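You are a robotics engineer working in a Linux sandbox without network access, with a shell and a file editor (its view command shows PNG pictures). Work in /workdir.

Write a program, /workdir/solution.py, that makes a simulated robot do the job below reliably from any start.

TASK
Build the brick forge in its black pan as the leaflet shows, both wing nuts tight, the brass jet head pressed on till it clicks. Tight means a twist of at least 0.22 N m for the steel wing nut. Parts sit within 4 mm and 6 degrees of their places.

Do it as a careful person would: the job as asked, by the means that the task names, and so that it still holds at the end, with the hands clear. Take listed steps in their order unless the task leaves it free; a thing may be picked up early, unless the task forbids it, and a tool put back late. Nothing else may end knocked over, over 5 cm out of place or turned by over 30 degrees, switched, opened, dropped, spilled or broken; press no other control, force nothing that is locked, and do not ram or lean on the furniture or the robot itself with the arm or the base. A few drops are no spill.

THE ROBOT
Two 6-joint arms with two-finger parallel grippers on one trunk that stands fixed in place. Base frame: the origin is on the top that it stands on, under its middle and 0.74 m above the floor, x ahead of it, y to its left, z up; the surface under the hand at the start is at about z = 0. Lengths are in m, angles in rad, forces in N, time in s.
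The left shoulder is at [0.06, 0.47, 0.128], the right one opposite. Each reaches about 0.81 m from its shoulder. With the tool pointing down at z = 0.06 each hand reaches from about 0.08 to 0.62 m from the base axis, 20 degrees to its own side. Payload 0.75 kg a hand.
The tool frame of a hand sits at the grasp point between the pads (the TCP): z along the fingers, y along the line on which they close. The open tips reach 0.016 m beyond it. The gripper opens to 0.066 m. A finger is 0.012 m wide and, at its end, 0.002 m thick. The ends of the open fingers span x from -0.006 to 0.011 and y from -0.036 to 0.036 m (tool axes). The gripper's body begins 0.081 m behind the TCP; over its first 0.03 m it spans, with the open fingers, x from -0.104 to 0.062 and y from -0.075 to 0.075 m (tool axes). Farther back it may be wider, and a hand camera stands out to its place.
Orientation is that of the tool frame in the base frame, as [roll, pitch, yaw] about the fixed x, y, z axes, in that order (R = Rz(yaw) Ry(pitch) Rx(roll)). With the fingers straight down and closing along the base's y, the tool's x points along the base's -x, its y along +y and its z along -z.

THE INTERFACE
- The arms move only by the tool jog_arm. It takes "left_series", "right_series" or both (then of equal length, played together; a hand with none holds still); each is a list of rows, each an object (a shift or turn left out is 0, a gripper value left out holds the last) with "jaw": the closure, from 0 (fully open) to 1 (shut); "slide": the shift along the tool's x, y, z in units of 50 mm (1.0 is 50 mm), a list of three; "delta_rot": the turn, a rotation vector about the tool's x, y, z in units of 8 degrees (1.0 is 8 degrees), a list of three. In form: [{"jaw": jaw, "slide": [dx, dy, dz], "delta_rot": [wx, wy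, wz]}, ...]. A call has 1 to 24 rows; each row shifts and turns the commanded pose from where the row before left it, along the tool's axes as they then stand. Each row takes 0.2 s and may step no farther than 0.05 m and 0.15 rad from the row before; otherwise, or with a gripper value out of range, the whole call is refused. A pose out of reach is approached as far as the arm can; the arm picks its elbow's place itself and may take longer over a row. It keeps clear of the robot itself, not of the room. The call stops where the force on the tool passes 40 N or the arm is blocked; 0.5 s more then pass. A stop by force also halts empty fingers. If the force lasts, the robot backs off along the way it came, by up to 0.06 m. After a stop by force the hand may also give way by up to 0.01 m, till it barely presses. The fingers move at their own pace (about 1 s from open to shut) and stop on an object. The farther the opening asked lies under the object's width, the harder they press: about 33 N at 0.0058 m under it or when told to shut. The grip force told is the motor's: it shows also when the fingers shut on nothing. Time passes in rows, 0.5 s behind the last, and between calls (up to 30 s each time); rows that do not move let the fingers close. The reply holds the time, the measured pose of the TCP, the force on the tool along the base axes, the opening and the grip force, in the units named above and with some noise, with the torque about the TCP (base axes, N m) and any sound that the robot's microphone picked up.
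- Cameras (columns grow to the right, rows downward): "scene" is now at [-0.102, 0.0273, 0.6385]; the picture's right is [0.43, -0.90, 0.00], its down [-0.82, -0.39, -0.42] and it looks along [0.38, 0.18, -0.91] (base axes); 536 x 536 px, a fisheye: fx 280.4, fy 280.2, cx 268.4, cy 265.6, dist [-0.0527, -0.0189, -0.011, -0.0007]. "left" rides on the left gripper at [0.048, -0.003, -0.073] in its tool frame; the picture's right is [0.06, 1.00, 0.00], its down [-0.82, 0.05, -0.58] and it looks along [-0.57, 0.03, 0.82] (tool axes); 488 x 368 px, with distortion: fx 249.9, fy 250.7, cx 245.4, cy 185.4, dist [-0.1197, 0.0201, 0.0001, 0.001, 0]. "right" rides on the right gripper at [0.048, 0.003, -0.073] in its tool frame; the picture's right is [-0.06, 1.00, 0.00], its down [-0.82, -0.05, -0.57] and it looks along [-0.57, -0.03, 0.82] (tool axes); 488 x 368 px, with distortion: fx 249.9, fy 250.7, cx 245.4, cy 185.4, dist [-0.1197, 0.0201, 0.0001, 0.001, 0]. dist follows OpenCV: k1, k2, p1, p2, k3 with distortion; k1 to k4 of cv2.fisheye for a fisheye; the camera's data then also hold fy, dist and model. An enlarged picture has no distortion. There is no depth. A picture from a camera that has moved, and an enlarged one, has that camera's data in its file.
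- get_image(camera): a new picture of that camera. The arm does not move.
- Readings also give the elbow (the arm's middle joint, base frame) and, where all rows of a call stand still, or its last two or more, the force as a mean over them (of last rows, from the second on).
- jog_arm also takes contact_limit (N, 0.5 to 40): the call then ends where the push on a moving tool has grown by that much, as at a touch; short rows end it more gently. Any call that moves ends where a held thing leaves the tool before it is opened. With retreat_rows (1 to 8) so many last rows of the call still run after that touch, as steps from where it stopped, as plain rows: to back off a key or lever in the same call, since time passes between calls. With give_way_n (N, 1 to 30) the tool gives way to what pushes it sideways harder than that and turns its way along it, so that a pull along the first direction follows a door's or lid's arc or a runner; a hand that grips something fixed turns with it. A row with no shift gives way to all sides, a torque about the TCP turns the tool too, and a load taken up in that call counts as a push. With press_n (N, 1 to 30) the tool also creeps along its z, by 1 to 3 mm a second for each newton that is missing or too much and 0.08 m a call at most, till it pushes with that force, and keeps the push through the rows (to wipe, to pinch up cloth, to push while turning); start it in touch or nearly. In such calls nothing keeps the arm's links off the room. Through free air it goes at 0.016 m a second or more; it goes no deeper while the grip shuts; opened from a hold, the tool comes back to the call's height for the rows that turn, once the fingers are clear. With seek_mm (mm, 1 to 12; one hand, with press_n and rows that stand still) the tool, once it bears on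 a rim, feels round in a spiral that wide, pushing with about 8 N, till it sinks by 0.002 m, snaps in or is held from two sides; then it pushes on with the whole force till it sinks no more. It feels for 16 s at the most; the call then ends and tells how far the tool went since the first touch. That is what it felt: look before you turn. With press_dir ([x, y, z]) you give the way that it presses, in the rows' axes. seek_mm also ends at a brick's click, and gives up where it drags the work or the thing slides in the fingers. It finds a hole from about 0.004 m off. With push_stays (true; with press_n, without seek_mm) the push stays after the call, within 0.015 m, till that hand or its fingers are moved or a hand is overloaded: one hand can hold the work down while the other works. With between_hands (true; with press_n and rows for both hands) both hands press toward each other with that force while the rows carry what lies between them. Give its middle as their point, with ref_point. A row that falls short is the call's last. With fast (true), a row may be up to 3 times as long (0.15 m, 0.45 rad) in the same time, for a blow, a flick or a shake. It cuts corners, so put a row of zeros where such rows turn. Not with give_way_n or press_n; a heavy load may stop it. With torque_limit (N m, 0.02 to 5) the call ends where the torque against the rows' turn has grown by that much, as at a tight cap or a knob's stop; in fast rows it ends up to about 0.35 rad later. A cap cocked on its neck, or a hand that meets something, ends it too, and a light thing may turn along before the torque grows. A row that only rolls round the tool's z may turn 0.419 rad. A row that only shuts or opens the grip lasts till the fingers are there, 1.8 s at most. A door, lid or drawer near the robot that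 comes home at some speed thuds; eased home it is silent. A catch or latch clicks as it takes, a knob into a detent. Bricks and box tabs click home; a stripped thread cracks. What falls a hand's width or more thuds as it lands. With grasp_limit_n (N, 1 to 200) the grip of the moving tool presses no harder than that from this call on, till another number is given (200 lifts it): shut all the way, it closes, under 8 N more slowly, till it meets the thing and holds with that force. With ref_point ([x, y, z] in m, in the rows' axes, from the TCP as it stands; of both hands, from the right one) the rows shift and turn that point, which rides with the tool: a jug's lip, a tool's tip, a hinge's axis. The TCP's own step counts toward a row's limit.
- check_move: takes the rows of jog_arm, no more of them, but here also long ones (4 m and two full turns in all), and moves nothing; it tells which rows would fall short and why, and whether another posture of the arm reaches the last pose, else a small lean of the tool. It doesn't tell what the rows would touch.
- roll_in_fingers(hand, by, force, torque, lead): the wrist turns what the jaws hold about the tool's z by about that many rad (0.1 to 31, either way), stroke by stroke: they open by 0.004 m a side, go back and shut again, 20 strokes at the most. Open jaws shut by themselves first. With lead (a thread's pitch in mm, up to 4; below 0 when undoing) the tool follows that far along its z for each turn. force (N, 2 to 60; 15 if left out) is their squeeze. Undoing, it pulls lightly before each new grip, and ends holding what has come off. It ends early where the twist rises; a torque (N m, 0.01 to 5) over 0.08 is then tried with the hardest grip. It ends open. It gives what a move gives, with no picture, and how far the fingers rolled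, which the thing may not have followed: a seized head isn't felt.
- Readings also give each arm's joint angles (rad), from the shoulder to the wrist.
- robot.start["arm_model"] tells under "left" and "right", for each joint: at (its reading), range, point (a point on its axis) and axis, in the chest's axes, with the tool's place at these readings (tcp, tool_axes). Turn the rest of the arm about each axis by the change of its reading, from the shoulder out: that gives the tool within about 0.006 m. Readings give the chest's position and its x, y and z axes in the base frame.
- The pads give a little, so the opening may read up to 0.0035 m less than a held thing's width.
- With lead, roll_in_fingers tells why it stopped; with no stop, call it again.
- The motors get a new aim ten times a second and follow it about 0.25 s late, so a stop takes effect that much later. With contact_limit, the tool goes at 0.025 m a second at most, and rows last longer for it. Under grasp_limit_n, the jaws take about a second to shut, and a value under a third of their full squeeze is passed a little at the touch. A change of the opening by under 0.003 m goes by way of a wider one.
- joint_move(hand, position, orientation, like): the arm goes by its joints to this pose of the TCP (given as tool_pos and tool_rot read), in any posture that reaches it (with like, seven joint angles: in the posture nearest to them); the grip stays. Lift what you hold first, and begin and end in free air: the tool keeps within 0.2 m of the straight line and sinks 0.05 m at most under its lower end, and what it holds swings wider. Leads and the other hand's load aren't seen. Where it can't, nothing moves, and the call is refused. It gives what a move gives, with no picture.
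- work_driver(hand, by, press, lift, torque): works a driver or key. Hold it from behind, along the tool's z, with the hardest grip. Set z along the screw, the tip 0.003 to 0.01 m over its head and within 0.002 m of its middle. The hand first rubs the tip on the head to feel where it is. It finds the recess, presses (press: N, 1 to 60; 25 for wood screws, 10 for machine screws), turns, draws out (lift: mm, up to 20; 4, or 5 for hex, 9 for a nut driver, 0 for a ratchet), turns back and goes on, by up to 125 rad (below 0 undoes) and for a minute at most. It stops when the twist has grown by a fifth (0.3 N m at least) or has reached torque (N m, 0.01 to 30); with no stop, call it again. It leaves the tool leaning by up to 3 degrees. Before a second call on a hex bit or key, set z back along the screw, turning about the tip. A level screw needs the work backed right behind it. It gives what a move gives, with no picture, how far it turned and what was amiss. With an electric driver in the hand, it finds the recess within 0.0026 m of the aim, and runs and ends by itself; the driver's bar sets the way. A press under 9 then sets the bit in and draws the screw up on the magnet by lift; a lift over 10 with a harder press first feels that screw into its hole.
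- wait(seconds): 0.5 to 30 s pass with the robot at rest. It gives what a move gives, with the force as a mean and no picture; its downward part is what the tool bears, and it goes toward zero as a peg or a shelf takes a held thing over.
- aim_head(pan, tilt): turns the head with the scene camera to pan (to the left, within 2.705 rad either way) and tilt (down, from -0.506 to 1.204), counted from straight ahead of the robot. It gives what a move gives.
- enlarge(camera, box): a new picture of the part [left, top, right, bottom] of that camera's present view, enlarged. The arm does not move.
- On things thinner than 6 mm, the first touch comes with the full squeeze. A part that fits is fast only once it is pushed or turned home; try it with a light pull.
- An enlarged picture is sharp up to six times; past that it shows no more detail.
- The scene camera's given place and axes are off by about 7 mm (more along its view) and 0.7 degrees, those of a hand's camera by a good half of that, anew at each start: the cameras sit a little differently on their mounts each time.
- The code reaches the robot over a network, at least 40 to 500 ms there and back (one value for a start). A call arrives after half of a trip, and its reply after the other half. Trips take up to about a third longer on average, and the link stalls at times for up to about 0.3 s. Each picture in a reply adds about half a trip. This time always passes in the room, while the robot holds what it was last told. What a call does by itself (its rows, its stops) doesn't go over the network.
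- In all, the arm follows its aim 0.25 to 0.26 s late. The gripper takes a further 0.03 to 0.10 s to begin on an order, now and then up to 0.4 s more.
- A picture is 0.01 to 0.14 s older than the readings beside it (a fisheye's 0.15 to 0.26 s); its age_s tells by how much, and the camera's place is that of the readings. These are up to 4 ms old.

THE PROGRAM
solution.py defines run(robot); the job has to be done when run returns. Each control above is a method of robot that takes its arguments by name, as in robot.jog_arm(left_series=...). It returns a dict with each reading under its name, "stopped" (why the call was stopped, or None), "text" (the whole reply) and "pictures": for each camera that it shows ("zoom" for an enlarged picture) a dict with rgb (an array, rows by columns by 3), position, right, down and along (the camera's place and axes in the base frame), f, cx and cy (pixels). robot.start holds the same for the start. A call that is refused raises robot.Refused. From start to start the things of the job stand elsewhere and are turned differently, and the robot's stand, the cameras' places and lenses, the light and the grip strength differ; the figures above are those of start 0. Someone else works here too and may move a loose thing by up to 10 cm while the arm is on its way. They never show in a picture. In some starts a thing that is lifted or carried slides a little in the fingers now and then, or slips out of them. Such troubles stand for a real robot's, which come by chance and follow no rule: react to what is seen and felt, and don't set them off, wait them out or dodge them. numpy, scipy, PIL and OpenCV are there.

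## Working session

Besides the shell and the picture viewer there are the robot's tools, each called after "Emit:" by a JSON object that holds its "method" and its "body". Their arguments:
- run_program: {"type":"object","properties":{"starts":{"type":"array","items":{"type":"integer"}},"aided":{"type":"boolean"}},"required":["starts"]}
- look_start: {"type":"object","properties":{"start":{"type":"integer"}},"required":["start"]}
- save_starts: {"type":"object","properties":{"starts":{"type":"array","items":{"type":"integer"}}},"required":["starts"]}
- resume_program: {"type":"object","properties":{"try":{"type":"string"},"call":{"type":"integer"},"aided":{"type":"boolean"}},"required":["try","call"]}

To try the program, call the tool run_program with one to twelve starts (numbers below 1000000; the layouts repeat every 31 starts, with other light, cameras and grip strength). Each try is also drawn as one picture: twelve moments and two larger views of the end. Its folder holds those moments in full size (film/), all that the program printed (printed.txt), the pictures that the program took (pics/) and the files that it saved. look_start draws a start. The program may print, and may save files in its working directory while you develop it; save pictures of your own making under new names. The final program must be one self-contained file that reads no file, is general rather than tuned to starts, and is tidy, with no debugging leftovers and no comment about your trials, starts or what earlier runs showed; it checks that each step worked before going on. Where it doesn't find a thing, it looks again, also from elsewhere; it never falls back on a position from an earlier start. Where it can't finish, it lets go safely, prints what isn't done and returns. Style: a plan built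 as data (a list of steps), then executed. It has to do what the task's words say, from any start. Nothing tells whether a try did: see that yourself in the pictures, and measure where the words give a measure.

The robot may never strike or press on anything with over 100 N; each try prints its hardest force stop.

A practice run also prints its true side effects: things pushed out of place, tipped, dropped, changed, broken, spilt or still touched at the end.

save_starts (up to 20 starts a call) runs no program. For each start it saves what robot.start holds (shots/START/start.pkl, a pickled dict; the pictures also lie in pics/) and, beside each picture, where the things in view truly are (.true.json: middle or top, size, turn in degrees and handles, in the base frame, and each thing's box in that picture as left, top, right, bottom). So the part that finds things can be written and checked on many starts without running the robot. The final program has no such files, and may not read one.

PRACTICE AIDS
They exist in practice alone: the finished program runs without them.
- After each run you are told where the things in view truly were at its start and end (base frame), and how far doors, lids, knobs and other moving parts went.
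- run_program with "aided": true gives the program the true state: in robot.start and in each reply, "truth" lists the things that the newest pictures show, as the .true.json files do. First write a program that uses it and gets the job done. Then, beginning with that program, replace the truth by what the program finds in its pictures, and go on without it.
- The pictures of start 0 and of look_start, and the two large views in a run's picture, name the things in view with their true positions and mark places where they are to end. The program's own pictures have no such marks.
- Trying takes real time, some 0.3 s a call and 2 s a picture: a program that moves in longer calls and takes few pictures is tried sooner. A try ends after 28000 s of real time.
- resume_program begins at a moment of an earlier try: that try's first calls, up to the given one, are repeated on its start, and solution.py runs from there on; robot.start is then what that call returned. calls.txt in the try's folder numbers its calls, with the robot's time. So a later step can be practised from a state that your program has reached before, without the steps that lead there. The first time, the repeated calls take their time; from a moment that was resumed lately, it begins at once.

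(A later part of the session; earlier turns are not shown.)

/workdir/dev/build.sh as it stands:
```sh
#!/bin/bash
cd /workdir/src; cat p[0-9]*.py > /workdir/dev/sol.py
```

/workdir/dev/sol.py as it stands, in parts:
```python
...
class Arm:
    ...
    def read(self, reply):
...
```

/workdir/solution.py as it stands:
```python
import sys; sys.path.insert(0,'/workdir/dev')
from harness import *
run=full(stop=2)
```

```bash
cd /workdir && bash dev/build.sh && cp dev/sol.py solution.py && python -c "import ast;ast.parse(open('solution.py').read())" && wc -l solution.py && cp -r src dev/src_051 && cp solution.py dev/sol_051.py && grep -nE "open\(|truth|pickle|TODO|debug|DEBUG" solution.py | head
```

```text
2213 solution.py
```

Emit:
{"method": "run_program", "body": {"starts": [321,322,323,324,325,326,327,328,329,330,331,332]}}

```text
start 321: the program ran to its end; ended at 211 s after 142 calls; force stops 0; side effects: none; picture: runs/051_start321/film.png
truly, at the start (base frame, m): orange hearth tile middle [0.144, 0.065, 0.013], turned -173.0 degrees; back wall brick middle [0.551, 0.024, 0.043], turned 107.0 degrees; long wall brick middle [0.185, 0.26, 0.043], turned 23.0 degrees; long wall brick middle [0.393, 0.331, 0.043], turned -147.0 degrees; orange door brick middle [0.086, -0.241, 0.028], turned -144.0 degrees; forge roof middle [0.38, -0.236, 0.031], turned 98.0 degrees; burner tube middle [0.352, -0.414, 0.058], turned 93.0 degrees; steel wing nut middle [0.21, -0.08, 0.013], turned 21.0 degrees; steel wing nut middle [0.382, 0.191, 0.013], turned 74.0 degrees; brass jet head middle [0.126, -0.356, 0.027], turned 32.0 degrees; leaflet middle [0.607, -0.315, 0.133], turned -87.0 degrees
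truly, at the end (base frame, m): orange hearth tile middle [0.369, -0.001, 0.041], turned 90.0 degrees; back wall brick middle [0.54, 0.011, 0.016], turned 84.0 degrees; long wall brick middle [0.185, 0.26, 0.043], turned 23.0 degrees; long wall brick middle [0.393, 0.331, 0.043], turned -147.0 degrees; orange door brick middle [0.086, -0.241, 0.028], turned -144.0 degrees; forge roof middle [0.38, -0.236, 0.031], turned 98.0 degrees; burner tube middle [0.352, -0.414, 0.058], turned 93.0 degrees; steel wing nut middle [0.21, -0.08, 0.013], turned 21.0 degrees; steel wing nut middle [0.382, 0.191, 0.013], turned 74.0 degrees; brass jet head middle [0.126, -0.356, 0.027], turned 32.0 degrees; leaflet middle [0.607, -0.315, 0.133], turned -87.0 degrees
stand the back wall: the left arm was stopped in row 1 (left hand): the held thing left the tool; the commanded pose is now the measured one
stand the back wall: no back can be reached
stand the back wall: no back can be reached
stand the back wall: no back can be reached
stand the back wall: no back can be reached
stand the back wall: no back can be reached
stand the back wall: no back can be reached
stand the back wall: no back can be reached
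Stopped: could not stand the back wall.  Not done: stand the back wall, stand the right wall, stand the left wall, lay the roof on, start the left wing nut, run the left wing nut down, start the right wing nut, run the right wing nut down, tighten the right wing nut, tighten the left wing nut, tighten the right wing nut again, put the burner tube in, press the jet head on, stand the door in its slot

start 322: the program ran to its end; ended at 1393 s after 809 calls; force stops 0; side effects: none; picture: runs/051_start322/film.png
truly, at the start (base frame, m): orange hearth tile middle [0.401, 0.181, 0.013], turned -13.0 degrees; back wall brick middle [0.272, 0.212, 0.043], turned -174.0 degrees; long wall brick middle [0.096, 0.246, 0.043], turned -55.0 degrees; long wall brick middle [0.233, 0.462, 0.043], turned -160.0 degrees; orange door brick middle [0.181, -0.113, 0.028], turned -31.0 degrees; forge roof middle [0.376, -0.197, 0.031], turned -4.0 degrees; burner tube middle [0.196, -0.23, 0.058], turned 42.0 degrees; steel wing nut middle [0.151, 0.092, 0.013], turned -102.0 degrees; steel wing nut middle [0.382, 0.437, 0.013], turned -8.0 degrees; brass jet head middle [0.404, -0.366, 0.027], turned -167.0 degrees; leaflet middle [0.62, -0.286, 0.133], turned -93.0 degrees
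truly, at the end (base frame, m): orange hearth tile middle [0.369, 0.0, 0.041], turned 90.0 degrees; back wall brick middle [0.462, 0.0, 0.071], turned -90.0 degrees; long wall brick middle [0.371, -0.047, 0.07], turned 90.0 degrees; long wall brick middle [0.369, 0.048, 0.07], turned 90.0 degrees; orange door brick middle [0.275, 0.0, 0.056], turned -90.0 degrees; forge roof middle [0.387, 0.0, 0.143], turned -90.0 degrees; burner tube middle [0.387, 0.0, 0.179], turned 37.0 degrees; steel wing nut middle [0.386, 0.089, 0.153], turned 97.0 degrees; steel wing nut middle [0.386, -0.089, 0.152], turned 87.0 degrees; brass jet head middle [0.387, 0.0, 0.248], turned -49.0 degrees
The forge is built.

start 323: the program ran to its end; ended at 1152 s after 872 calls; force stops 0; side effects: none; picture: runs/051_start323/film.png
truly, at the start (base frame, m): orange hearth tile middle [0.33, 0.211, 0.013], turned -105.0 degrees; back wall brick middle [0.202, 0.31, 0.043], turned -97.0 degrees; long wall brick middle [0.034, 0.251, 0.043], turned -38.0 degrees; long wall brick middle [0.424, 0.517, 0.043], turned -35.0 degrees; orange door brick middle [0.153, -0.34, 0.028], turned -83.0 degrees; forge roof middle [0.331, -0.244, 0.031], turned -170.0 degrees; burner tube middle [0.113, -0.155, 0.058], turned -31.0 degrees; steel wing nut middle [0.206, 0.131, 0.013], turned -1.0 degrees; steel wing nut middle [0.464, 0.332, 0.013], turned -120.0 degrees; brass jet head middle [0.217, -0.04, 0.027], turned -111.0 degrees; leaflet middle [0.607, -0.222, 0.133], turned -94.0 degrees
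truly, at the end (base frame, m): orange hearth tile middle [0.369, 0.051, 0.041], turned -90.0 degrees; long wall brick middle [0.37, 0.003, 0.07], turned 90.0 degrees; long wall brick middle [0.37, 0.098, 0.07], turned -90.0 degrees; orange door brick middle [0.275, 0.05, 0.056], turned -90.0 degrees; forge roof middle [0.388, 0.05, 0.143], turned -90.0 degrees; burner tube middle [0.387, 0.05, 0.179], turned 3.0 degrees; steel wing nut middle [0.386, -0.039, 0.152], turned 91.0 degrees; steel wing nut middle [0.386, 0.139, 0.153], turned -77.0 degrees; brass jet head middle [0.387, 0.05, 0.248], turned -169.0 degrees
lay the hearth tile: the tile does not sit in the hand as it did
start the left wing nut: the first nut is not where it should be
stand the door in its slot: the right arm was stopped in row 24 (right hand): the held thing left the tool; the commanded pose is now the measured one
The forge is built.

start 324: the program ran to its end; ended at 1256 s after 886 calls; force stops 0; side effects: none; picture: runs/051_start324/film.png
truly, at the start (base frame, m): orange hearth tile middle [0.178, -0.058, 0.013], turned -15.0 degrees; back wall brick middle [0.369, 0.211, 0.043], turned 178.0 degrees; long wall brick middle [0.325, 0.091, 0.043], turned 82.0 degrees; long wall brick middle [0.187, 0.281, 0.043], turned -170.0 degrees; orange door brick middle [0.189, -0.198, 0.028], turned 17.0 degrees; forge roof middle [0.391, -0.371, 0.031], turned -87.0 degrees; burner tube middle [0.227, -0.405, 0.064], turned -81.0 degrees; steel wing nut middle [0.16, 0.081, 0.013], turned -111.0 degrees; steel wing nut middle [0.614, 0.229, 0.013], turned -172.0 degrees; brass jet head middle [0.341, -0.169, 0.027], turned -109.0 degrees; leaflet middle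 [0.625, -0.255, 0.133], turned -87.0 degrees
truly, at the end (base frame, m): orange hearth tile middle [0.369, -0.051, 0.041], turned -90.0 degrees; back wall brick middle [0.463, -0.049, 0.071], turned 90.0 degrees; long wall brick middle [0.371, -0.096, 0.07], turned -90.0 degrees; long wall brick middle [0.37, -0.002, 0.07], turned -90.0 degrees; orange door brick middle [0.275, -0.05, 0.056], turned 90.0 degrees; forge roof middle [0.388, -0.05, 0.143], turned -90.0 degrees; burner tube middle [0.388, -0.051, 0.179], turned -81.0 degrees; steel wing nut middle [0.386, 0.039, 0.153], turned 96.0 degrees; steel wing nut middle [0.386, -0.139, 0.152], turned 82.0 degrees; brass jet head middle [0.388, -0.051, 0.248], turned -108.0 degrees
tighten the left wing nut: the fingers did not close on the hub of the first nut
The forge is built.

start 325: the program ran to its end; ended at 1076 s after 776 calls; force stops 0; side effects: none; picture: runs/051_start325/film.png
truly, at the start (base frame, m): orange hearth tile middle [0.138, 0.095, 0.013], turned 78.0 degrees; back wall brick middle [0.395, 0.298, 0.043], turned 10.0 degrees; long wall brick middle [0.222, 0.279, 0.043], turned -144.0 degrees; long wall brick middle [0.526, 0.289, 0.043], turned -14.0 degrees; orange door brick middle [0.17, -0.199, 0.028], turned 177.0 degrees; forge roof middle [0.38, -0.138, 0.031], turned 0.0 degrees; burner tube middle [0.392, -0.351, 0.058], turned 80.0 degrees; steel wing nut middle [0.525, 0.142, 0.013], turned -40.0 degrees; steel wing nut middle [0.361, 0.417, 0.013], turned -151.0 degrees; brass jet head middle [0.148, -0.263, 0.027], turned -30.0 degrees; leaflet middle [0.621, -0.215, 0.133], turned -89.0 degrees
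truly, at the end (base frame, m): orange hearth tile middle [0.369, 0.0, 0.041], turned -90.0 degrees; back wall brick middle [0.463, 0.0, 0.071], turned -90.0 degrees; long wall brick middle [0.37, 0.048, 0.07], turned -90.0 degrees; long wall brick middle [0.37, -0.048, 0.07], turned -90.0 degrees; orange door brick middle [0.274, 0.0, 0.056], turned 90.0 degrees; forge roof middle [0.388, 0.0, 0.143], turned -90.0 degrees; burner tube middle [0.388, -0.001, 0.179], turned 77.0 degrees; steel wing nut middle [0.386, -0.089, 0.152], turned -88.0 degrees; steel wing nut middle [0.386, 0.089, 0.153], turned -80.0 degrees; brass jet head middle [0.388, -0.001, 0.248], turned -91.0 degrees
The forge is built.

start 326: the program ran to its end; ended at 1129 s after 803 calls; force stops 0; side effects: none; picture: runs/051_start326/film.png
truly, at the start (base frame, m): orange hearth tile middle [0.355, 0.293, 0.013], turned -93.0 degrees; back wall brick middle [0.546, 0.198, 0.043], turned 12.0 degrees; long wall brick middle [0.165, 0.071, 0.043], turned -130.0 degrees; long wall brick middle [0.06, 0.211, 0.043], turned -89.0 degrees; orange door brick middle [0.172, -0.266, 0.028], turned 61.0 degrees; forge roof middle [0.374, -0.256, 0.031], turned -168.0 degrees; burner tube middle [0.428, -0.408, 0.058], turned -164.0 degrees; steel wing nut middle [0.256, 0.381, 0.013], turned -172.0 degrees; steel wing nut middle [0.282, 0.155, 0.013], turned 103.0 degrees; brass jet head middle [0.159, -0.341, 0.027], turned 132.0 degrees; leaflet middle [0.611, -0.331, 0.133], turned -90.0 degrees
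truly, at the end (base frame, m): orange hearth tile middle [0.369, 0.001, 0.041], turned -90.0 degrees; back wall brick middle [0.463, 0.001, 0.071], turned -89.0 degrees; long wall brick middle [0.371, -0.046, 0.07], turned 90.0 degrees; long wall brick middle [0.37, 0.048, 0.07], turned -90.0 degrees; orange door brick middle [0.275, 0.0, 0.056], turned 90.0 degrees; forge roof middle [0.387, 0.001, 0.143], turned -90.0 degrees; burner tube middle [0.387, 0.001, 0.179], turned 165.0 degrees; steel wing nut middle [0.386, 0.089, 0.153], turned -81.0 degrees; steel wing nut middle [0.387, -0.089, 0.152], turned 86.0 degrees; brass jet head middle [0.387, 0.001, 0.248], turned 164.0 degrees; leaflet middle [0.611, -0.331, 0.133], turned -90.0 degrees
The forge is built.

start 327: the program ran to its end; ended at 1037 s after 771 calls; force stops 0; side effects: none; picture: runs/051_start327/film.png
truly, at the start (base frame, m): orange hearth tile middle [0.554, 0.235, 0.013], turned 163.0 degrees; back wall brick middle [0.567, 0.053, 0.043], turned 167.0 degrees; long wall brick middle [0.086, 0.176, 0.043], turned -58.0 degrees; long wall brick middle [0.276, 0.281, 0.043], turned -123.0 degrees; orange door brick middle [0.123, -0.317, 0.028], turned 105.0 degrees; forge roof middle [0.391, -0.239, 0.031], turned 172.0 degrees; burner tube middle [0.303, -0.406, 0.058], turned -44.0 degrees; steel wing nut middle [0.206, 0.139, 0.013], turned -124.0 degrees; steel wing nut middle [0.216, 0.406, 0.013], turned -115.0 degrees; brass jet head middle [0.177, -0.099, 0.027], turned -152.0 degrees; leaflet middle [0.629, -0.224, 0.133], turned -89.0 degrees
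truly, at the end (base frame, m): orange hearth tile middle [0.369, 0.051, 0.041], turned 90.0 degrees; back wall brick middle [0.462, 0.049, 0.071], turned 90.0 degrees; long wall brick middle [0.37, 0.098, 0.07], turned -90.0 degrees; long wall brick middle [0.37, 0.003, 0.07], turned -90.0 degrees; orange door brick middle [0.274, 0.05, 0.056], turned 90.0 degrees; forge roof middle [0.387, 0.05, 0.143], turned 90.0 degrees; burner tube middle [0.388, 0.05, 0.179], turned -49.0 degrees; steel wing nut middle [0.386, -0.039, 0.152], turned 102.0 degrees; steel wing nut middle [0.386, 0.139, 0.153], turned 104.0 degrees; brass jet head middle [0.388, 0.05, 0.248], turned -37.0 degrees
lay the hearth tile: the tile is not where it should be
The forge is built.

start 328: the program ran to its end; ended at 1092 s after 586 calls; force stops 0; side effects: none; picture: runs/051_start328/film.png
truly, at the start (base frame, m): orange hearth tile middle [0.248, 0.409, 0.013], turned 103.0 degrees; back wall brick middle [0.571, 0.124, 0.043], turned -74.0 degrees; long wall brick middle [0.183, 0.267, 0.043], turned 51.0 degrees; long wall brick middle [0.528, 0.359, 0.043], turned -112.0 degrees; orange door brick middle [0.436, -0.441, 0.028], turned -171.0 degrees; forge roof middle [0.39, -0.245, 0.031], turned 84.0 degrees; burner tube middle [0.244, -0.532, 0.058], turned -115.0 degrees; steel wing nut middle [0.21, 0.01, 0.013], turned 27.0 degrees; steel wing nut middle [0.207, 0.075, 0.013], turned -54.0 degrees; brass jet head middle [0.125, -0.1, 0.027], turned 22.0 degrees; leaflet middle [0.618, -0.276, 0.133], turned -90.0 degrees
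truly, at the end (base frame, m): orange hearth tile middle [0.369, 0.001, 0.041], turned 90.0 degrees; back wall brick middle [0.462, 0.0, 0.071], turned -89.0 degrees; long wall brick middle [0.37, 0.046, 0.071], turned 90.0 degrees; long wall brick middle [0.37, -0.047, 0.071], turned -90.0 degrees; orange door brick middle [0.436, -0.441, 0.028], turned -171.0 degrees; forge roof middle [0.386, -0.001, 0.144], turned 91.0 degrees; burner tube middle [0.244, -0.532, 0.058], turned -115.0 degrees; steel wing nut middle [0.386, 0.089, 0.153], turned -10.0 degrees; steel wing nut middle [0.387, -0.089, 0.153], turned 105.0 degrees; brass jet head middle [0.125, -0.1, 0.027], turned 22.0 degrees
start the left wing nut: the first nut is not where it should be
tighten the right wing nut: the fingers did not close on the hub of the second nut
tighten the right wing nut: the fingers did not close on the hub of the second nut
tighten the right wing nut: the fingers did not close on the hub of the second nut
tighten the right wing nut: the fingers did not close on the hub of the second nut
tighten the right wing nut: the fingers did not close on the hub of the second nut
tighten the right wing nut: the fingers did not close on the hub of the second nut
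tighten the right wing nut: the fingers did not close on the hub of the second nut
tighten the right wing nut: the fingers did not close on the hub of the second nut
Stopped: could not tighten the right wing nut.  Not done: tighten the right wing nut, tighten the left wing nut, tighten the right wing nut again, put the burner tube in, press the jet head on, stand the door in its slot

start 329: the program ran to its end; ended at 989 s after 671 calls; force stops 0; side effects: none; picture: runs/051_start329/film.png
truly, at the start (base frame, m): orange hearth tile middle [0.365, 0.152, 0.013], turned 79.0 degrees; back wall brick middle [0.32, 0.431, 0.043], turned -7.0 degrees; long wall brick middle [0.27, 0.303, 0.043], turned -102.0 degrees; long wall brick middle [0.527, 0.231, 0.043], turned 45.0 degrees; orange door brick middle [0.192, -0.064, 0.028], turned -145.0 degrees; forge roof middle [0.4, -0.285, 0.031], turned -90.0 degrees; burner tube middle [0.318, -0.43, 0.058], turned 178.0 degrees; steel wing nut middle [0.161, 0.084, 0.013], turned 112.0 degrees; steel wing nut middle [0.037, 0.186, 0.013], turned -135.0 degrees; brass jet head middle [0.202, -0.219, 0.027], turned 84.0 degrees; leaflet middle [0.619, -0.234, 0.133], turned -93.0 degrees
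truly, at the end (base frame, m): orange hearth tile middle [0.369, 0.0, 0.041], turned 90.0 degrees; back wall brick middle [0.463, 0.0, 0.071], turned -90.0 degrees; long wall brick middle [0.371, 0.047, 0.07], turned -90.0 degrees; long wall brick middle [0.371, -0.047, 0.07], turned 90.0 degrees; orange door brick middle [0.275, 0.0, 0.056], turned -90.0 degrees; forge roof middle [0.387, -0.001, 0.143], turned -90.0 degrees; burner tube middle [0.388, 0.0, 0.179], turned 170.0 degrees; steel wing nut middle [0.387, -0.089, 0.152], turned 88.0 degrees; steel wing nut middle [0.386, 0.089, 0.153], turned 103.0 degrees; brass jet head middle [0.387, 0.0, 0.248], turned 122.0 degrees
The forge is built.

start 330: the program ran to its end; ended at 1165 s after 789 calls; force stops 0; side effects: none; picture: runs/051_start330/film.png
truly, at the start (base frame, m): orange hearth tile middle [0.422, 0.326, 0.013], turned 173.0 degrees; back wall brick middle [0.606, 0.062, 0.043], turned -124.0 degrees; long wall brick middle [0.562, 0.243, 0.043], turned 156.0 degrees; long wall brick middle [0.262, 0.224, 0.043], turned 158.0 degrees; orange door brick middle [0.14, -0.344, 0.028], turned 4.0 degrees; forge roof middle [0.391, -0.286, 0.031], turned 93.0 degrees; burner tube middle [0.202, -0.18, 0.058], turned -75.0 degrees; steel wing nut middle [0.307, 0.388, 0.013], turned 178.0 degrees; steel wing nut middle [0.213, 0.007, 0.013], turned -86.0 degrees; brass jet head middle [0.34, -0.127, 0.027], turned -15.0 degrees; leaflet middle [0.611, -0.253, 0.133], turned -88.0 degrees
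truly, at the end (base frame, m): orange hearth tile middle [0.369, 0.001, 0.041], turned 90.0 degrees; back wall brick middle [0.462, 0.001, 0.071], turned -89.0 degrees; long wall brick middle [0.37, 0.047, 0.07], turned -90.0 degrees; long wall brick middle [0.37, -0.047, 0.07], turned -90.0 degrees; orange door brick middle [0.275, 0.0, 0.056], turned -90.0 degrees; forge roof middle [0.388, 0.0, 0.143], turned 90.0 degrees; burner tube middle [0.388, 0.0, 0.179], turned -72.0 degrees; steel wing nut middle [0.386, 0.089, 0.153], turned -78.0 degrees; steel wing nut middle [0.386, -0.089, 0.152], turned 61.0 degrees; brass jet head middle [0.388, 0.0, 0.248], turned -107.0 degrees
The forge is built.

start 331: the program ran to its end; ended at 1134 s after 898 calls; force stops 0; side effects: none; picture: runs/051_start331/film.png
truly, at the start (base frame, m): orange hearth tile middle [0.099, 0.114, 0.013], turned -67.0 degrees; back wall brick middle [0.405, 0.322, 0.043], turned -57.0 degrees; long wall brick middle [0.265, 0.329, 0.043], turned -61.0 degrees; long wall brick middle [0.584, 0.252, 0.043], turned -153.0 degrees; orange door brick middle [0.135, -0.154, 0.028], turned -33.0 degrees; forge roof middle [0.355, -0.136, 0.031], turned -13.0 degrees; burner tube middle [0.033, -0.146, 0.058], turned 24.0 degrees; steel wing nut middle [0.105, 0.202, 0.013], turned 155.0 degrees; steel wing nut middle [0.074, 0.294, 0.013], turned 111.0 degrees; brass jet head middle [0.418, -0.404, 0.027], turned -32.0 degrees
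truly, at the end (base frame, m): orange hearth tile middle [0.369, 0.051, 0.041], turned -90.0 degrees; back wall brick middle [0.463, 0.049, 0.071], turned -90.0 degrees; long wall brick middle [0.369, 0.097, 0.07], turned -90.0 degrees; long wall brick middle [0.369, 0.002, 0.07], turned -90.0 degrees; orange door brick middle [0.274, 0.05, 0.056], turned -90.0 degrees; forge roof middle [0.388, 0.051, 0.143], turned -90.0 degrees; burner tube middle [0.388, 0.051, 0.179], turned 51.0 degrees; steel wing nut middle [0.386, 0.139, 0.153], turned 101.0 degrees; steel wing nut middle [0.386, -0.039, 0.152], turned -88.0 degrees; brass jet head middle [0.388, 0.051, 0.248], turned 53.0 degrees
lay the roof on: the right arm was short of reach
The forge is built.

start 332: the program ran to its end; ended at 1309 s after 965 calls; force stops 0; side effects: none; picture: runs/051_start332/film.png
truly, at the start (base frame, m): orange hearth tile middle [0.364, 0.184, 0.013], turned 91.0 degrees; back wall brick middle [0.614, 0.153, 0.043], turned -138.0 degrees; long wall brick middle [0.209, 0.105, 0.043], turned -18.0 degrees; long wall brick middle [0.308, 0.33, 0.043], turned 8.0 degrees; orange door brick middle [0.168, -0.12, 0.028], turned -40.0 degrees; forge roof middle [0.375, -0.257, 0.031], turned 178.0 degrees; burner tube middle [0.11, -0.193, 0.015], turned -58.0 degrees; steel wing nut middle [0.602, 0.378, 0.013], turned -1.0 degrees; steel wing nut middle [0.095, -0.027, 0.013], turned 12.0 degrees; brass jet head middle [0.345, -0.439, 0.027], turned 114.0 degrees; leaflet middle [0.601, -0.244, 0.133], turned -88.0 degrees
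truly, at the end (base frame, m): orange hearth tile middle [0.369, 0.001, 0.041], turned -90.0 degrees; back wall brick middle [0.463, 0.0, 0.071], turned 90.0 degrees; long wall brick middle [0.369, -0.048, 0.07], turned -90.0 degrees; long wall brick middle [0.369, 0.048, 0.07], turned 90.0 degrees; orange door brick middle [0.274, 0.001, 0.056], turned 90.0 degrees; forge roof middle [0.388, 0.001, 0.143], turned -90.0 degrees; burner tube middle [0.388, 0.001, 0.179], turned 163.0 degrees; steel wing nut middle [0.387, -0.089, 0.152], turned -88.0 degrees; steel wing nut middle [0.386, 0.089, 0.153], turned 104.0 degrees; brass jet head middle [0.388, 0.001, 0.248], turned 57.0 degrees
stand the door in its slot: the right arm was stopped in row 14 (right hand): the held thing left the tool; the commanded pose is now the measured one
The forge is built.
```

```bash
cd /workdir && ls runs/051_start328 && ls runs/051_start328/pics | tail -60 | tr '\n' ' ' && tail -150 runs/051_start328/calls.txt | cut -c1-220
```

```text
calls.txt
film
film.png
pics
printed.txt
solution.py
376_zoom.json 376_zoom.png 401_zoom.json 401_zoom.png 411_zoom.json 411_zoom.png 412_zoom.json 412_zoom.png 413_zoom.json 413_zoom.png 417_zoom.json 417_zoom.png 427_zoom.json 427_zoom.png 432_zoom.json 432_zoom.png 433_zoom.json 433_zoom.png 440_zoom.json 440_zoom.png 441_zoom.json 441_zoom.png 455_zoom.json 455_zoom.png 483_zoom.json 483_zoom.png 508_zoom.json 508_zoom.png 514_zoom.json 514_zoom.png 525_zoom.json 525_zoom.png 529_zoom.json 529_zoom.png 542_zoom.json 542_zoom.png 546_zoom.json 546_zoom.png 558_zoom.json 558_zoom.png 562_zoom.json 562_zoom.png 574_zoom.json 574_zoom.png 578_zoom.json 578_zoom.png 590_zoom.json 590_zoom.png 595_zoom.json 595_zoom.png 607_zoom.json 607_zoom.png 611_zoom.json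 611_zoom.png 623_zoom.json 623_zoom.png 628_zoom.json 628_zoom.png 639_zoom.json 639_zoom.png 437 802.9 s jog_arm
438 804.2 s jog_arm
439 805.4 s jog_arm
440 807.4 s jog_arm
441 810.9 s jog_arm
442 812.6 s jog_arm
443 815.3 s jog_arm
444 816.6 s jog_arm
445 817.8 s jog_arm
446 819.8 s jog_arm
447 823.7 s jog_arm
448 826.0 s jog_arm
449 828.7 s jog_arm
450 830.0 s jog_arm
451 832.2 s jog_arm
452 836.0 s jog_arm
453 837.9 s jog_arm
454 840.5 s jog_arm
455 841.8 s jog_arm
456 843.1 s jog_arm
457 845.1 s jog_arm
458 848.6 s jog_arm
459 850.4 s jog_arm
460 851.0 s enlarge
461 854.7 s jog_arm
462 856.7 s jog_arm
463 862.5 s jog_arm
464 864.3 s jog_arm
465 864.9 s enlarge
466 868.5 s jog_arm
467 869.8 s jog_arm
468 871.0 s jog_arm
469 873.2 s jog_arm
470 874.7 s wait
471 876.2 s wait
472 877.6 s jog_arm
473 879.6 s jog_arm
474 880.9 s jog_arm
475 885.4 s jog_arm
476 886.0 s enlarge
477 887.9 s jog_arm
478 892.5 s jog_arm
479 894.0 s jog_arm
480 894.6 s enlarge
481 897.4 s jog_arm
482 898.8 s jog_arm
483 900.1 s jog_arm
484 902.1 s jog_arm
485 903.8 s wait
486 905.2 s wait
487 906.6 s jog_arm
488 908.6 s jog_arm
489 909.9 s jog_arm
490 914.5 s jog_arm
491 915.7 s jog_arm
492 916.2 s enlarge
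493 918.3 s jog_arm
494 922.5 s jog_arm
495 923.7 s jog_arm
496 924.2 s enlarge
497 927.0 s jog_arm
498 928.4 s jog_arm
499 929.6 s jog_arm
500 930.8 s jog_arm
501 933.1 s jog_arm
502 934.6 s wait
503 936.1 s wait
504 937.5 s jog_arm
505 939.5 s jog_arm
506 940.8 s jog_arm
507 945.2 s jog_arm
508 945.7 s enlarge
509 947.6 s jog_arm
510 951.9 s jog_arm
511 953.1 s jog_arm
512 953.6 s enlarge
513 956.3 s jog_arm
514 957.7 s jog_arm
515 958.9 s jog_arm
516 960.8 s jog_arm
517 962.3 s wait
518 963.8 s wait
519 965.3 s jog_arm
520 967.5 s jog_arm
521 968.8 s jog_arm
522 973.2 s jog_arm
523 973.8 s enlarge
524 975.9 s jog_arm
525 980.2 s jog_arm
526 981.6 s jog_arm
527 982.1 s enlarge
528 984.9 s jog_arm
529 986.3 s jog_arm
530 987.5 s jog_arm
531 988.8 s jog_arm
532 990.8 s jog_arm
533 992.4 s wait
534 993.9 s wait
535 995.6 s jog_arm
536 997.5 s jog_arm
537 998.8 s jog_arm
538 1003.1 s jog_arm
539 1003.7 s enlarge
540 1005.9 s jog_arm
541 1010.1 s jog_arm
542 1011.4 s jog_arm
543 1011.9 s enlarge
544 1014.6 s jog_arm
545 1016.0 s jog_arm
546 1017.2 s jog_arm
547 1019.6 s jog_arm
548 1021.0 s wait
549 1022.6 s wait
550 1024.0 s jog_arm
551 1026.1 s jog_arm
552 1027.3 s jog_arm
553 1031.8 s jog_arm
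554 1033.1 s jog_arm
555 1033.5 s enlarge
556 1035.7 s jog_arm
557 1040.0 s jog_arm
558 1041.3 s jog_arm
559 1041.7 s enlarge
560 1044.4 s jog_arm
561 1045.9 s jog_arm
562 1047.2 s jog_arm
563 1049.0 s jog_arm
564 1050.5 s wait
565 1052.1 s wait
566 1053.6 s jog_arm
567 1056.0 s jog_arm
568 1057.3 s jog_arm
569 1061.8 s jog_arm
570 1063.0 s jog_arm
571 1063.5 s enlarge
572 1065.5 s jog_arm
573 1069.9 s jog_arm
574 1071.1 s jog_arm
575 1071.5 s enlarge
576 1074.2 s jog_arm
577 1075.6 s jog_arm
578 1076.8 s jog_arm
579 1078.8 s jog_arm
580 1080.3 s wait
581 1082.0 s wait
582 1083.4 s jog_arm
583 1085.7 s jog_arm
584 1086.9 s jog_arm
585 1091.5 s jog_arm
586 1091.9 s enlarge
```

```bash
cd /workdir && cat src/p8*.py
```

```text
# ---------------------------------------------------------------- the steps

NUT_START_Z, NUT_SEAT_Z = ROD_Z - 0.0045, ROOF_Z + STRAP_Z + 0.0015
RUN_DOWN = 33.5     # turn from the start of the thread that leaves a nut just over the strap
STROKE_END = 2.6    # of the last joint, either way
CAUGHT = 6.5        # N of pull that a nut withstands only on its thread
TIGHT = 0.6         # N m as read; this includes the joint's own friction
DOOR_Z = 0.055


def make_room(job, step):
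    """Moves away the parts that the growing forge would wall in."""
    bare = job.obstacles([name for name in job.loose() if PARTS[name] in KINDS])
    ghosts, frames = [], dict(pan=job.world.at('pan'))
    for later in (later for later in PLAN if later.lead is not None):
        for name in (name for name in job.loose() if PARTS[name] == later.kind):
            now, then = (job.access(name, job.world.at(name), obstacles) for obstacles in (bare, bare + ghosts))
            task = job.aside(name, ghosts) if then > max(now + 0.05, 1.6) else None
            if task:
                job.set_down(job.pick(task))
        frames[later.kind] = frames[later.base] @ later.place
        ghosts.append((frames[later.kind], SHAPES[later.kind]))


def set_in(job, step):
    """Lets a part down into its place."""
    task = job.fetch(step)
    job.lower(task)
    job.release(task.name, task.side)
    job.confirm(task)
    return task


def slide_in(job, step):
    """Lets a part down well behind the pan's front rim and slides it up to that."""
    task = job.fetch(step)
    job.lower(task._replace(place=shift(0.005) @ task.place))
    job.move(task.side, job.tool_for(task, shift(-0.003)), 0.001, free=False)
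    job.release(task.name, task.side)
    job.confirm(task)
    return task


def start_nut(job, step):
    """Sets a nut on its rod and gives it its first turn; a light pull tells that the thread has caught."""
    task = job.fetch(step)
    side, arm = task.side, job.arms[task.side]
    task = task._replace(place=task.place @ turn(Z, job.world.joints(side, job.tool_for(task))[5] + STROKE_END))
    job.travel(side, job.tool_for(task, task.lead))
    for press in (0.003, 0.005, 0.007):
        job.bring(side, job.tool_for(task, shift(z=task.touch + 0.01)), 0.001)
        job.check_hold(task, ['pan'])
        job.bring(side, job.tool_for(task, shift(z=task.touch + 0.003)), 0.0006)
        job.move(side, job.tool_for(task, shift(z=-press)), 0.002, free=False)
        if arm.roll(2 * STROKE_END, 0.23):
            raise Trouble(f'the {task.name} does not turn')
        before = job.world.tool(side)
        for lift in (0.003, 0.005, 0.007):
            job.move(side, shift(z=lift) @ before, 0.002, free=False)
            if arm.force[2] < -CAUGHT:
                job.let_go(task.name, side, OPEN)
                return task
        job.move(side, shift(z=0.015) @ before, 0.003)
        arm.roll(-2 * STROKE_END)
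    raise Trouble(f'the thread of the {task.name} does not catch')


def nut_task(job, step):
    """The task by which a nut came onto the step's rod."""
    return next(task for task in job.done if task and np.allclose(task.place[:2, 3], step.place[:2, 3]))


def turn_nut(job, task, angle, doubt=3):
    """Notes that a nut has been screwed down by this angle, give or take doubt (degrees)."""
    yaw = heading(inv(job.world.at('pan')) @ job.world.at(task.name)) - angle
    job.turned[task.name] = job.turned.get(task.name, 2 * STROKE_END) + angle
    height = max(NUT_START_Z - PITCH * job.turned[task.name] / (2 * np.pi), NUT_SEAT_Z)
    job.world.seat(task.name, 'pan', planar(*task.place[:2, 3], yaw, height), spread(np.array([0.4, 0.4, 1]), np.array([1, 1, doubt])))


def see_wings(job, task):
    """Looks how far a nut has truly followed the fingers."""
    view, found = job.hand_view(task.side), []
    job.world.loosen('roof', spread(0.5, 0.4))
    job.study(view, ['pan', 'roof'])
    for ahead in np.arange(-90, 90, 22.5) * DEG:
        turn_nut(job, task, ahead, 8)
        fit = job.world.measure(view, task.name, need=np.inf)
        found += [(fit.share, ahead - fit.motion[5])] if fit else []
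        turn_nut(job, task, -ahead)
    share, ahead = max(found, default=(0, 0))
    if share < 0.6:
        raise Trouble(f'the {task.name} is not seen on its rod')
    turn_nut(job, task, ahead)
    job.study(view, [task.name])


def regrip_nut(job, task):
    """Brings the open hand to a nut on its rod, turned well back, and shuts it on the hub."""
    world, side, arm = job.world, task.side, job.arms[task.side]

    def grasp():
        goals = world.at(task.name) @ turn(Z, np.array([0, np.pi])) @ tool_pose(0.021 * Z)
        return goals[np.argmin(np.abs(world.joints(side, goals)[:, 5] + 1.3))]

    turn_nut(job, task, 0)
    if np.linalg.norm((world.tool(side) - grasp())[:3, 3]) > 0.01:
        job.park(OTHER[side])
        arm.grip(OPEN)
        job.travel(side, grasp() @ shift(z=-0.035))
        see_wings(job, task)
        job.bring(side, world.tool(side) @ shift(*(inv(world.tool(side)) @ grasp())[:3, 3]), 0.003)
    if arm.roll(world.joints(side, grasp())[5] - arm.q[5]):
        raise Trouble('the open hand met something')
    job.bring(side, grasp(), 0.001, 4)
    arm.grip(0)
    if not job.grips(task.name, side):
        raise Trouble(f'the fingers did not close on the hub of the {task.name}')


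def screw(job, task, enough):
    """Screws a nut down by half turns, until it has made enough turns or is tight.  Tells whether it is tight."""
    arm = job.arms[task.side]
    for stroke in range(20):
        regrip_nut(job, task)
        start, far = arm.q[5], job.turned[task.name] + np.pi < RUN_DOWN + 1
        end = min(start + np.pi, 2.9)
        met = arm.roll(end - start, 0.27 if far else 0.14, torque_limit=0.2 if far else 0.12)
        for _ in range(60 if met else 0):
            if abs(arm.torque[2]) > TIGHT or arm.q[5] > end - 0.02:
                break
            arm.roll(0.1 if abs(arm.torque[2]) < 0.35 else 0.035, 0.04)
        tight, slipped = abs(arm.torque[2]) > TIGHT, not job.grips(task.name, task.side)
        turn_nut(job, task, arm.q[5] - start)
        if met:
            arm.roll(-0.15)
        arm.grip(OPEN)
        if met or slipped or stroke % 4 == 0:
            see_wings(job, task)
        if tight or job.turned[task.name] > enough:
            return tight
    raise Trouble(f'the {task.name} does not get tight')


def run_down(job, step):
    """Runs a nut down to just over the strap.  Tightened alone, it would lever the roof up."""
    task = nut_task(job, step)
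    if screw(job, task, RUN_DOWN - np.pi / 2):
        raise Trouble(f'the {task.name} binds above the strap')
    return task


def tighten(job, step):
    """Screws a nut down until it withstands the twist TIGHT, and looks whether it bears on the strap."""
    task = nut_task(job, step)._replace(place=step.place)
    screw(job, task, np.inf)
    job.move(task.side, shift(z=0.035) @ job.world.tool(task.side), 0.01)
    job.world.loosen(task.name, spread(np.array([0, 0, 3]), 0))
    if job.look(task.side, task.name, ['pan']) and job.offset(task)[0][2] > 0.003:
        raise Trouble(f'the {task.name} binds above the strap')
    return task


def press_on(job, step):
    """Sets the jet head on the tube and presses until it clicks."""
    job.world.seat('tube', 'roof', job.done[-1].place, spread(np.array([0.7, 0.7, 0.3]), 1.2))
    task = job.fetch(step)
    side, arm = task.side, job.arms[task.side]
    job.lower(task)
    seat = job.tool_for(task)
    for depth in np.arange(0.006, 0.04, 0.003):
        if arm.clicked or arm.force[2] > 32:
            break
        job.follow(side, (shift(z=-depth) @ seat)[None], free=False)
    arm.unload()
    if not arm.clicked:
        raise Trouble('the jet head did not click')
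    job.release(task.name, task.side)
    return task


def lean_in(job, task):
    """Stands the held door in its slot against the outer rim, leaning away from the roof so that the fingers have room."""
    job.lower(task)
    job.move(task.side, job.tool_for(task, shift(-0.006, 0, 0.0015)), 0.002, free=False)
    job.release(task.name, task.side)
    job.world.loosen(task.name, spread(2, 6))
    if not job.look(task.side, task.name, ['pan']):
        raise Trouble('the door is not seen in its slot')


def push_upright(job, step, task):
    """Pushes the top of the leaning door toward the walls with the shut fingers."""
    world, side, pan = job.world, task.side, job.world.at('pan')

    def tips(p):
        return pose((pan @ task.place @ task.tool)[:3, :3], p) @ shift(-0.003, 0, -0.016)

    inward, across = pan[:3, 0], world.at('door')[:3, 1]
    top = apply(world.at('door'), DOOR_Z * Z) + 0.011 * across * np.sign(across @ inward)
    job.arms[side].grip(0)
    if np.linalg.norm(world.tool(side)[:3, 3] - top) > 0.1:
        job.travel(side, tips(top) @ shift(z=-0.04))
        job.look(side, 'door', ['pan'])
    job.bring(side, tips(top + 0.006 * Z), 0.001)
    job.move(side, tips(top - 0.003 * Z), 0.003, free=False)
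    job.move(side, tips(apply(world.at('pan') @ step.place, (DOOR_Z - 0.008) * Z) + 0.008 * inward), 0.002, free=False)
    job.move(side, world.tool(side) @ shift(z=-0.05), 0.008)
    job.arms[side].grip(OPEN)
    world.loosen('door', spread(2, np.array([10, 1, 2])))
    job.look(side, 'door', ['pan'])
    job.park(side)


def stand_door(job, step):
    """Leans the door into its slot and pushes it upright.  If its foot has caught on the inner rim, it is set in anew."""
    world, pan = job.world, job.world.at('pan')
    if 'door' not in world.poses or np.linalg.norm((inv(pan) @ world.at('door') - step.place)[:3, 3]) > 0.012:
        lean_in(job, job.fetch(step._replace(place=DOOR_LEANING)))
    elif tilt(world.at('door')) > 14 * DEG:
        task = job.tried[-1]
        yaw = heading(inv(pan @ task.place) @ world.at('door'))
        world.poses['door'] = world.at('door') @ turn(Z, wrap(yaw, np.pi) - yaw)
        lean_in(job, job.pick(task._replace(opening=task.grip.width + 0.008)))
    push_upright(job, step, job.tried[-1])
    task = job.arrived(step)
    if not task:
        raise Trouble('the door is not seen in its place')
    return task


DOOR_LEAN = 17 * DEG
DOOR_LEANING = shift(-0.129 + 0.01 * np.tan(DOOR_LEAN), 0, FLOOR_Z) @ turn(Y, -DOOR_LEAN) @ planar(0.016, 0, np.pi / 2)
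UPRIGHT, SEEING = np.zeros(1), LEANS[LEANS >= 0]     # at other leans, a held part hides its own place from the hand's camera

PLAN = [
    Step('make room around the pan', make_room),
    Step('lay the hearth tile', slide_in, 'tile', 'pan', planar(-0.0165, 0, 0, FLOOR_Z), shift(z=0.028), 0.008),
    Step('stand the back wall', set_in, 'back', 'pan', planar(0.0755, 0, np.pi / 2, FLOOR_Z), shift(z=0.04), 0.016),
    Step('stand the right wall', set_in, 'wall', 'pan', shift(-0.0165, -0.0475, FLOOR_Z), shift(-0.012, 0, 0.04), 0.016),
    Step('stand the left wall', set_in, 'wall', 'pan', shift(-0.0165, 0.0475, FLOOR_Z), shift(-0.012, 0, 0.04), 0.016),
    Step('lay the roof on', set_in, 'roof', 'pan', shift(z=ROOF_Z), shift(z=0.035), 0.016),
    Step('start the left wing nut', start_nut, 'nut', 'pan', shift(0, ROD_Y, NUT_START_Z), shift(z=0.02), 0.0045, UPRIGHT),
    Step('run the left wing nut down', run_down, 'nut', 'pan', shift(0, ROD_Y, NUT_SEAT_Z)),
    Step('start the right wing nut', start_nut, 'nut', 'pan', shift(0, -ROD_Y, NUT_START_Z), shift(z=0.02), 0.0045, UPRIGHT),
    Step('run the right wing nut down', run_down, 'nut', 'pan', shift(0, -ROD_Y, NUT_SEAT_Z)),
    Step('tighten the right wing nut', tighten, 'nut', 'pan', shift(0, -ROD_Y, NUT_SEAT_Z)),
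    Step('tighten the left wing nut', tighten, 'nut', 'pan', shift(0, ROD_Y, NUT_SEAT_Z)),
    Step('tighten the right wing nut again', tighten, 'nut', 'pan', shift(0, -ROD_Y, NUT_SEAT_Z)),
    Step('put the burner tube in', set_in, 'tube', 'roof', shift(z=COLLAR_Z - FLANGE_Z), shift(z=0.07), 0.052),
    Step('press the jet head on', press_on, 'jet', 'tube', shift(z=TUBE_Z - 0.015), shift(z=0.04), 0.015, SEEING),
    Step('stand the door in its slot', stand_door, 'door', 'pan', planar(-0.1125, 0, np.pi / 2, FLOOR_Z), shift(-0.008, 0, 0.03), 0.01),
]
ATTEMPTS = 8


def prepare(job):
    """Finds everything and learns the errors of both arms."""
    job.robot.aim_head(pan=0, tilt=1.1)
    job.world.head = view_pose(job.robot.get_image(camera='scene')['pictures']['scene'])
    job.survey(least=1.45)
    if 'pan' in job.missing():
        job.search()
    if 'pan' in job.missing():
        raise Trouble('the pan is not in sight')
    job.placed.append('pan')
    for side in ('right', 'left'):
        job.calibrate(side)
    job.search()
    job.begun = True


def carry_out(job, step):
    """Does one step, with fresh looks and other grasps after a trouble."""
    job.tried = []
    for attempt in range(ATTEMPTS):
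        try:
            if attempt:
                job.recover()
            task = job.arrived(step) if job.tried else None
            if not task:
                if step.lead is not None and not any(PARTS[name] == step.kind for name in job.loose()):
                    job.survey()
                    job.search()
                task = step.action(job, step)
        except (Trouble, job.robot.Refused) as trouble:
            print(f'{step.title}: {trouble}')
        else:
            job.done.append(task)
            job.placed += [task.name] if task and task.name not in job.placed else []
            return
    raise Trouble(f'could not {step.title}')


def run(robot):
    job = Job(robot)
    try:
        prepare(job)
        for step in PLAN:
            carry_out(job, step)
        for side in job.arms:
            job.park(side)
        print('The forge is built.')
    except (Trouble, robot.Refused) as trouble:
        print(f'Stopped: {trouble}.  Not done:', ', '.join(step.title for step in PLAN[len(job.done):]))
        try:
            job.recover()
        except (Trouble, robot.Refused) as trouble:
            print(f'The hands are not clear: {trouble}')
```

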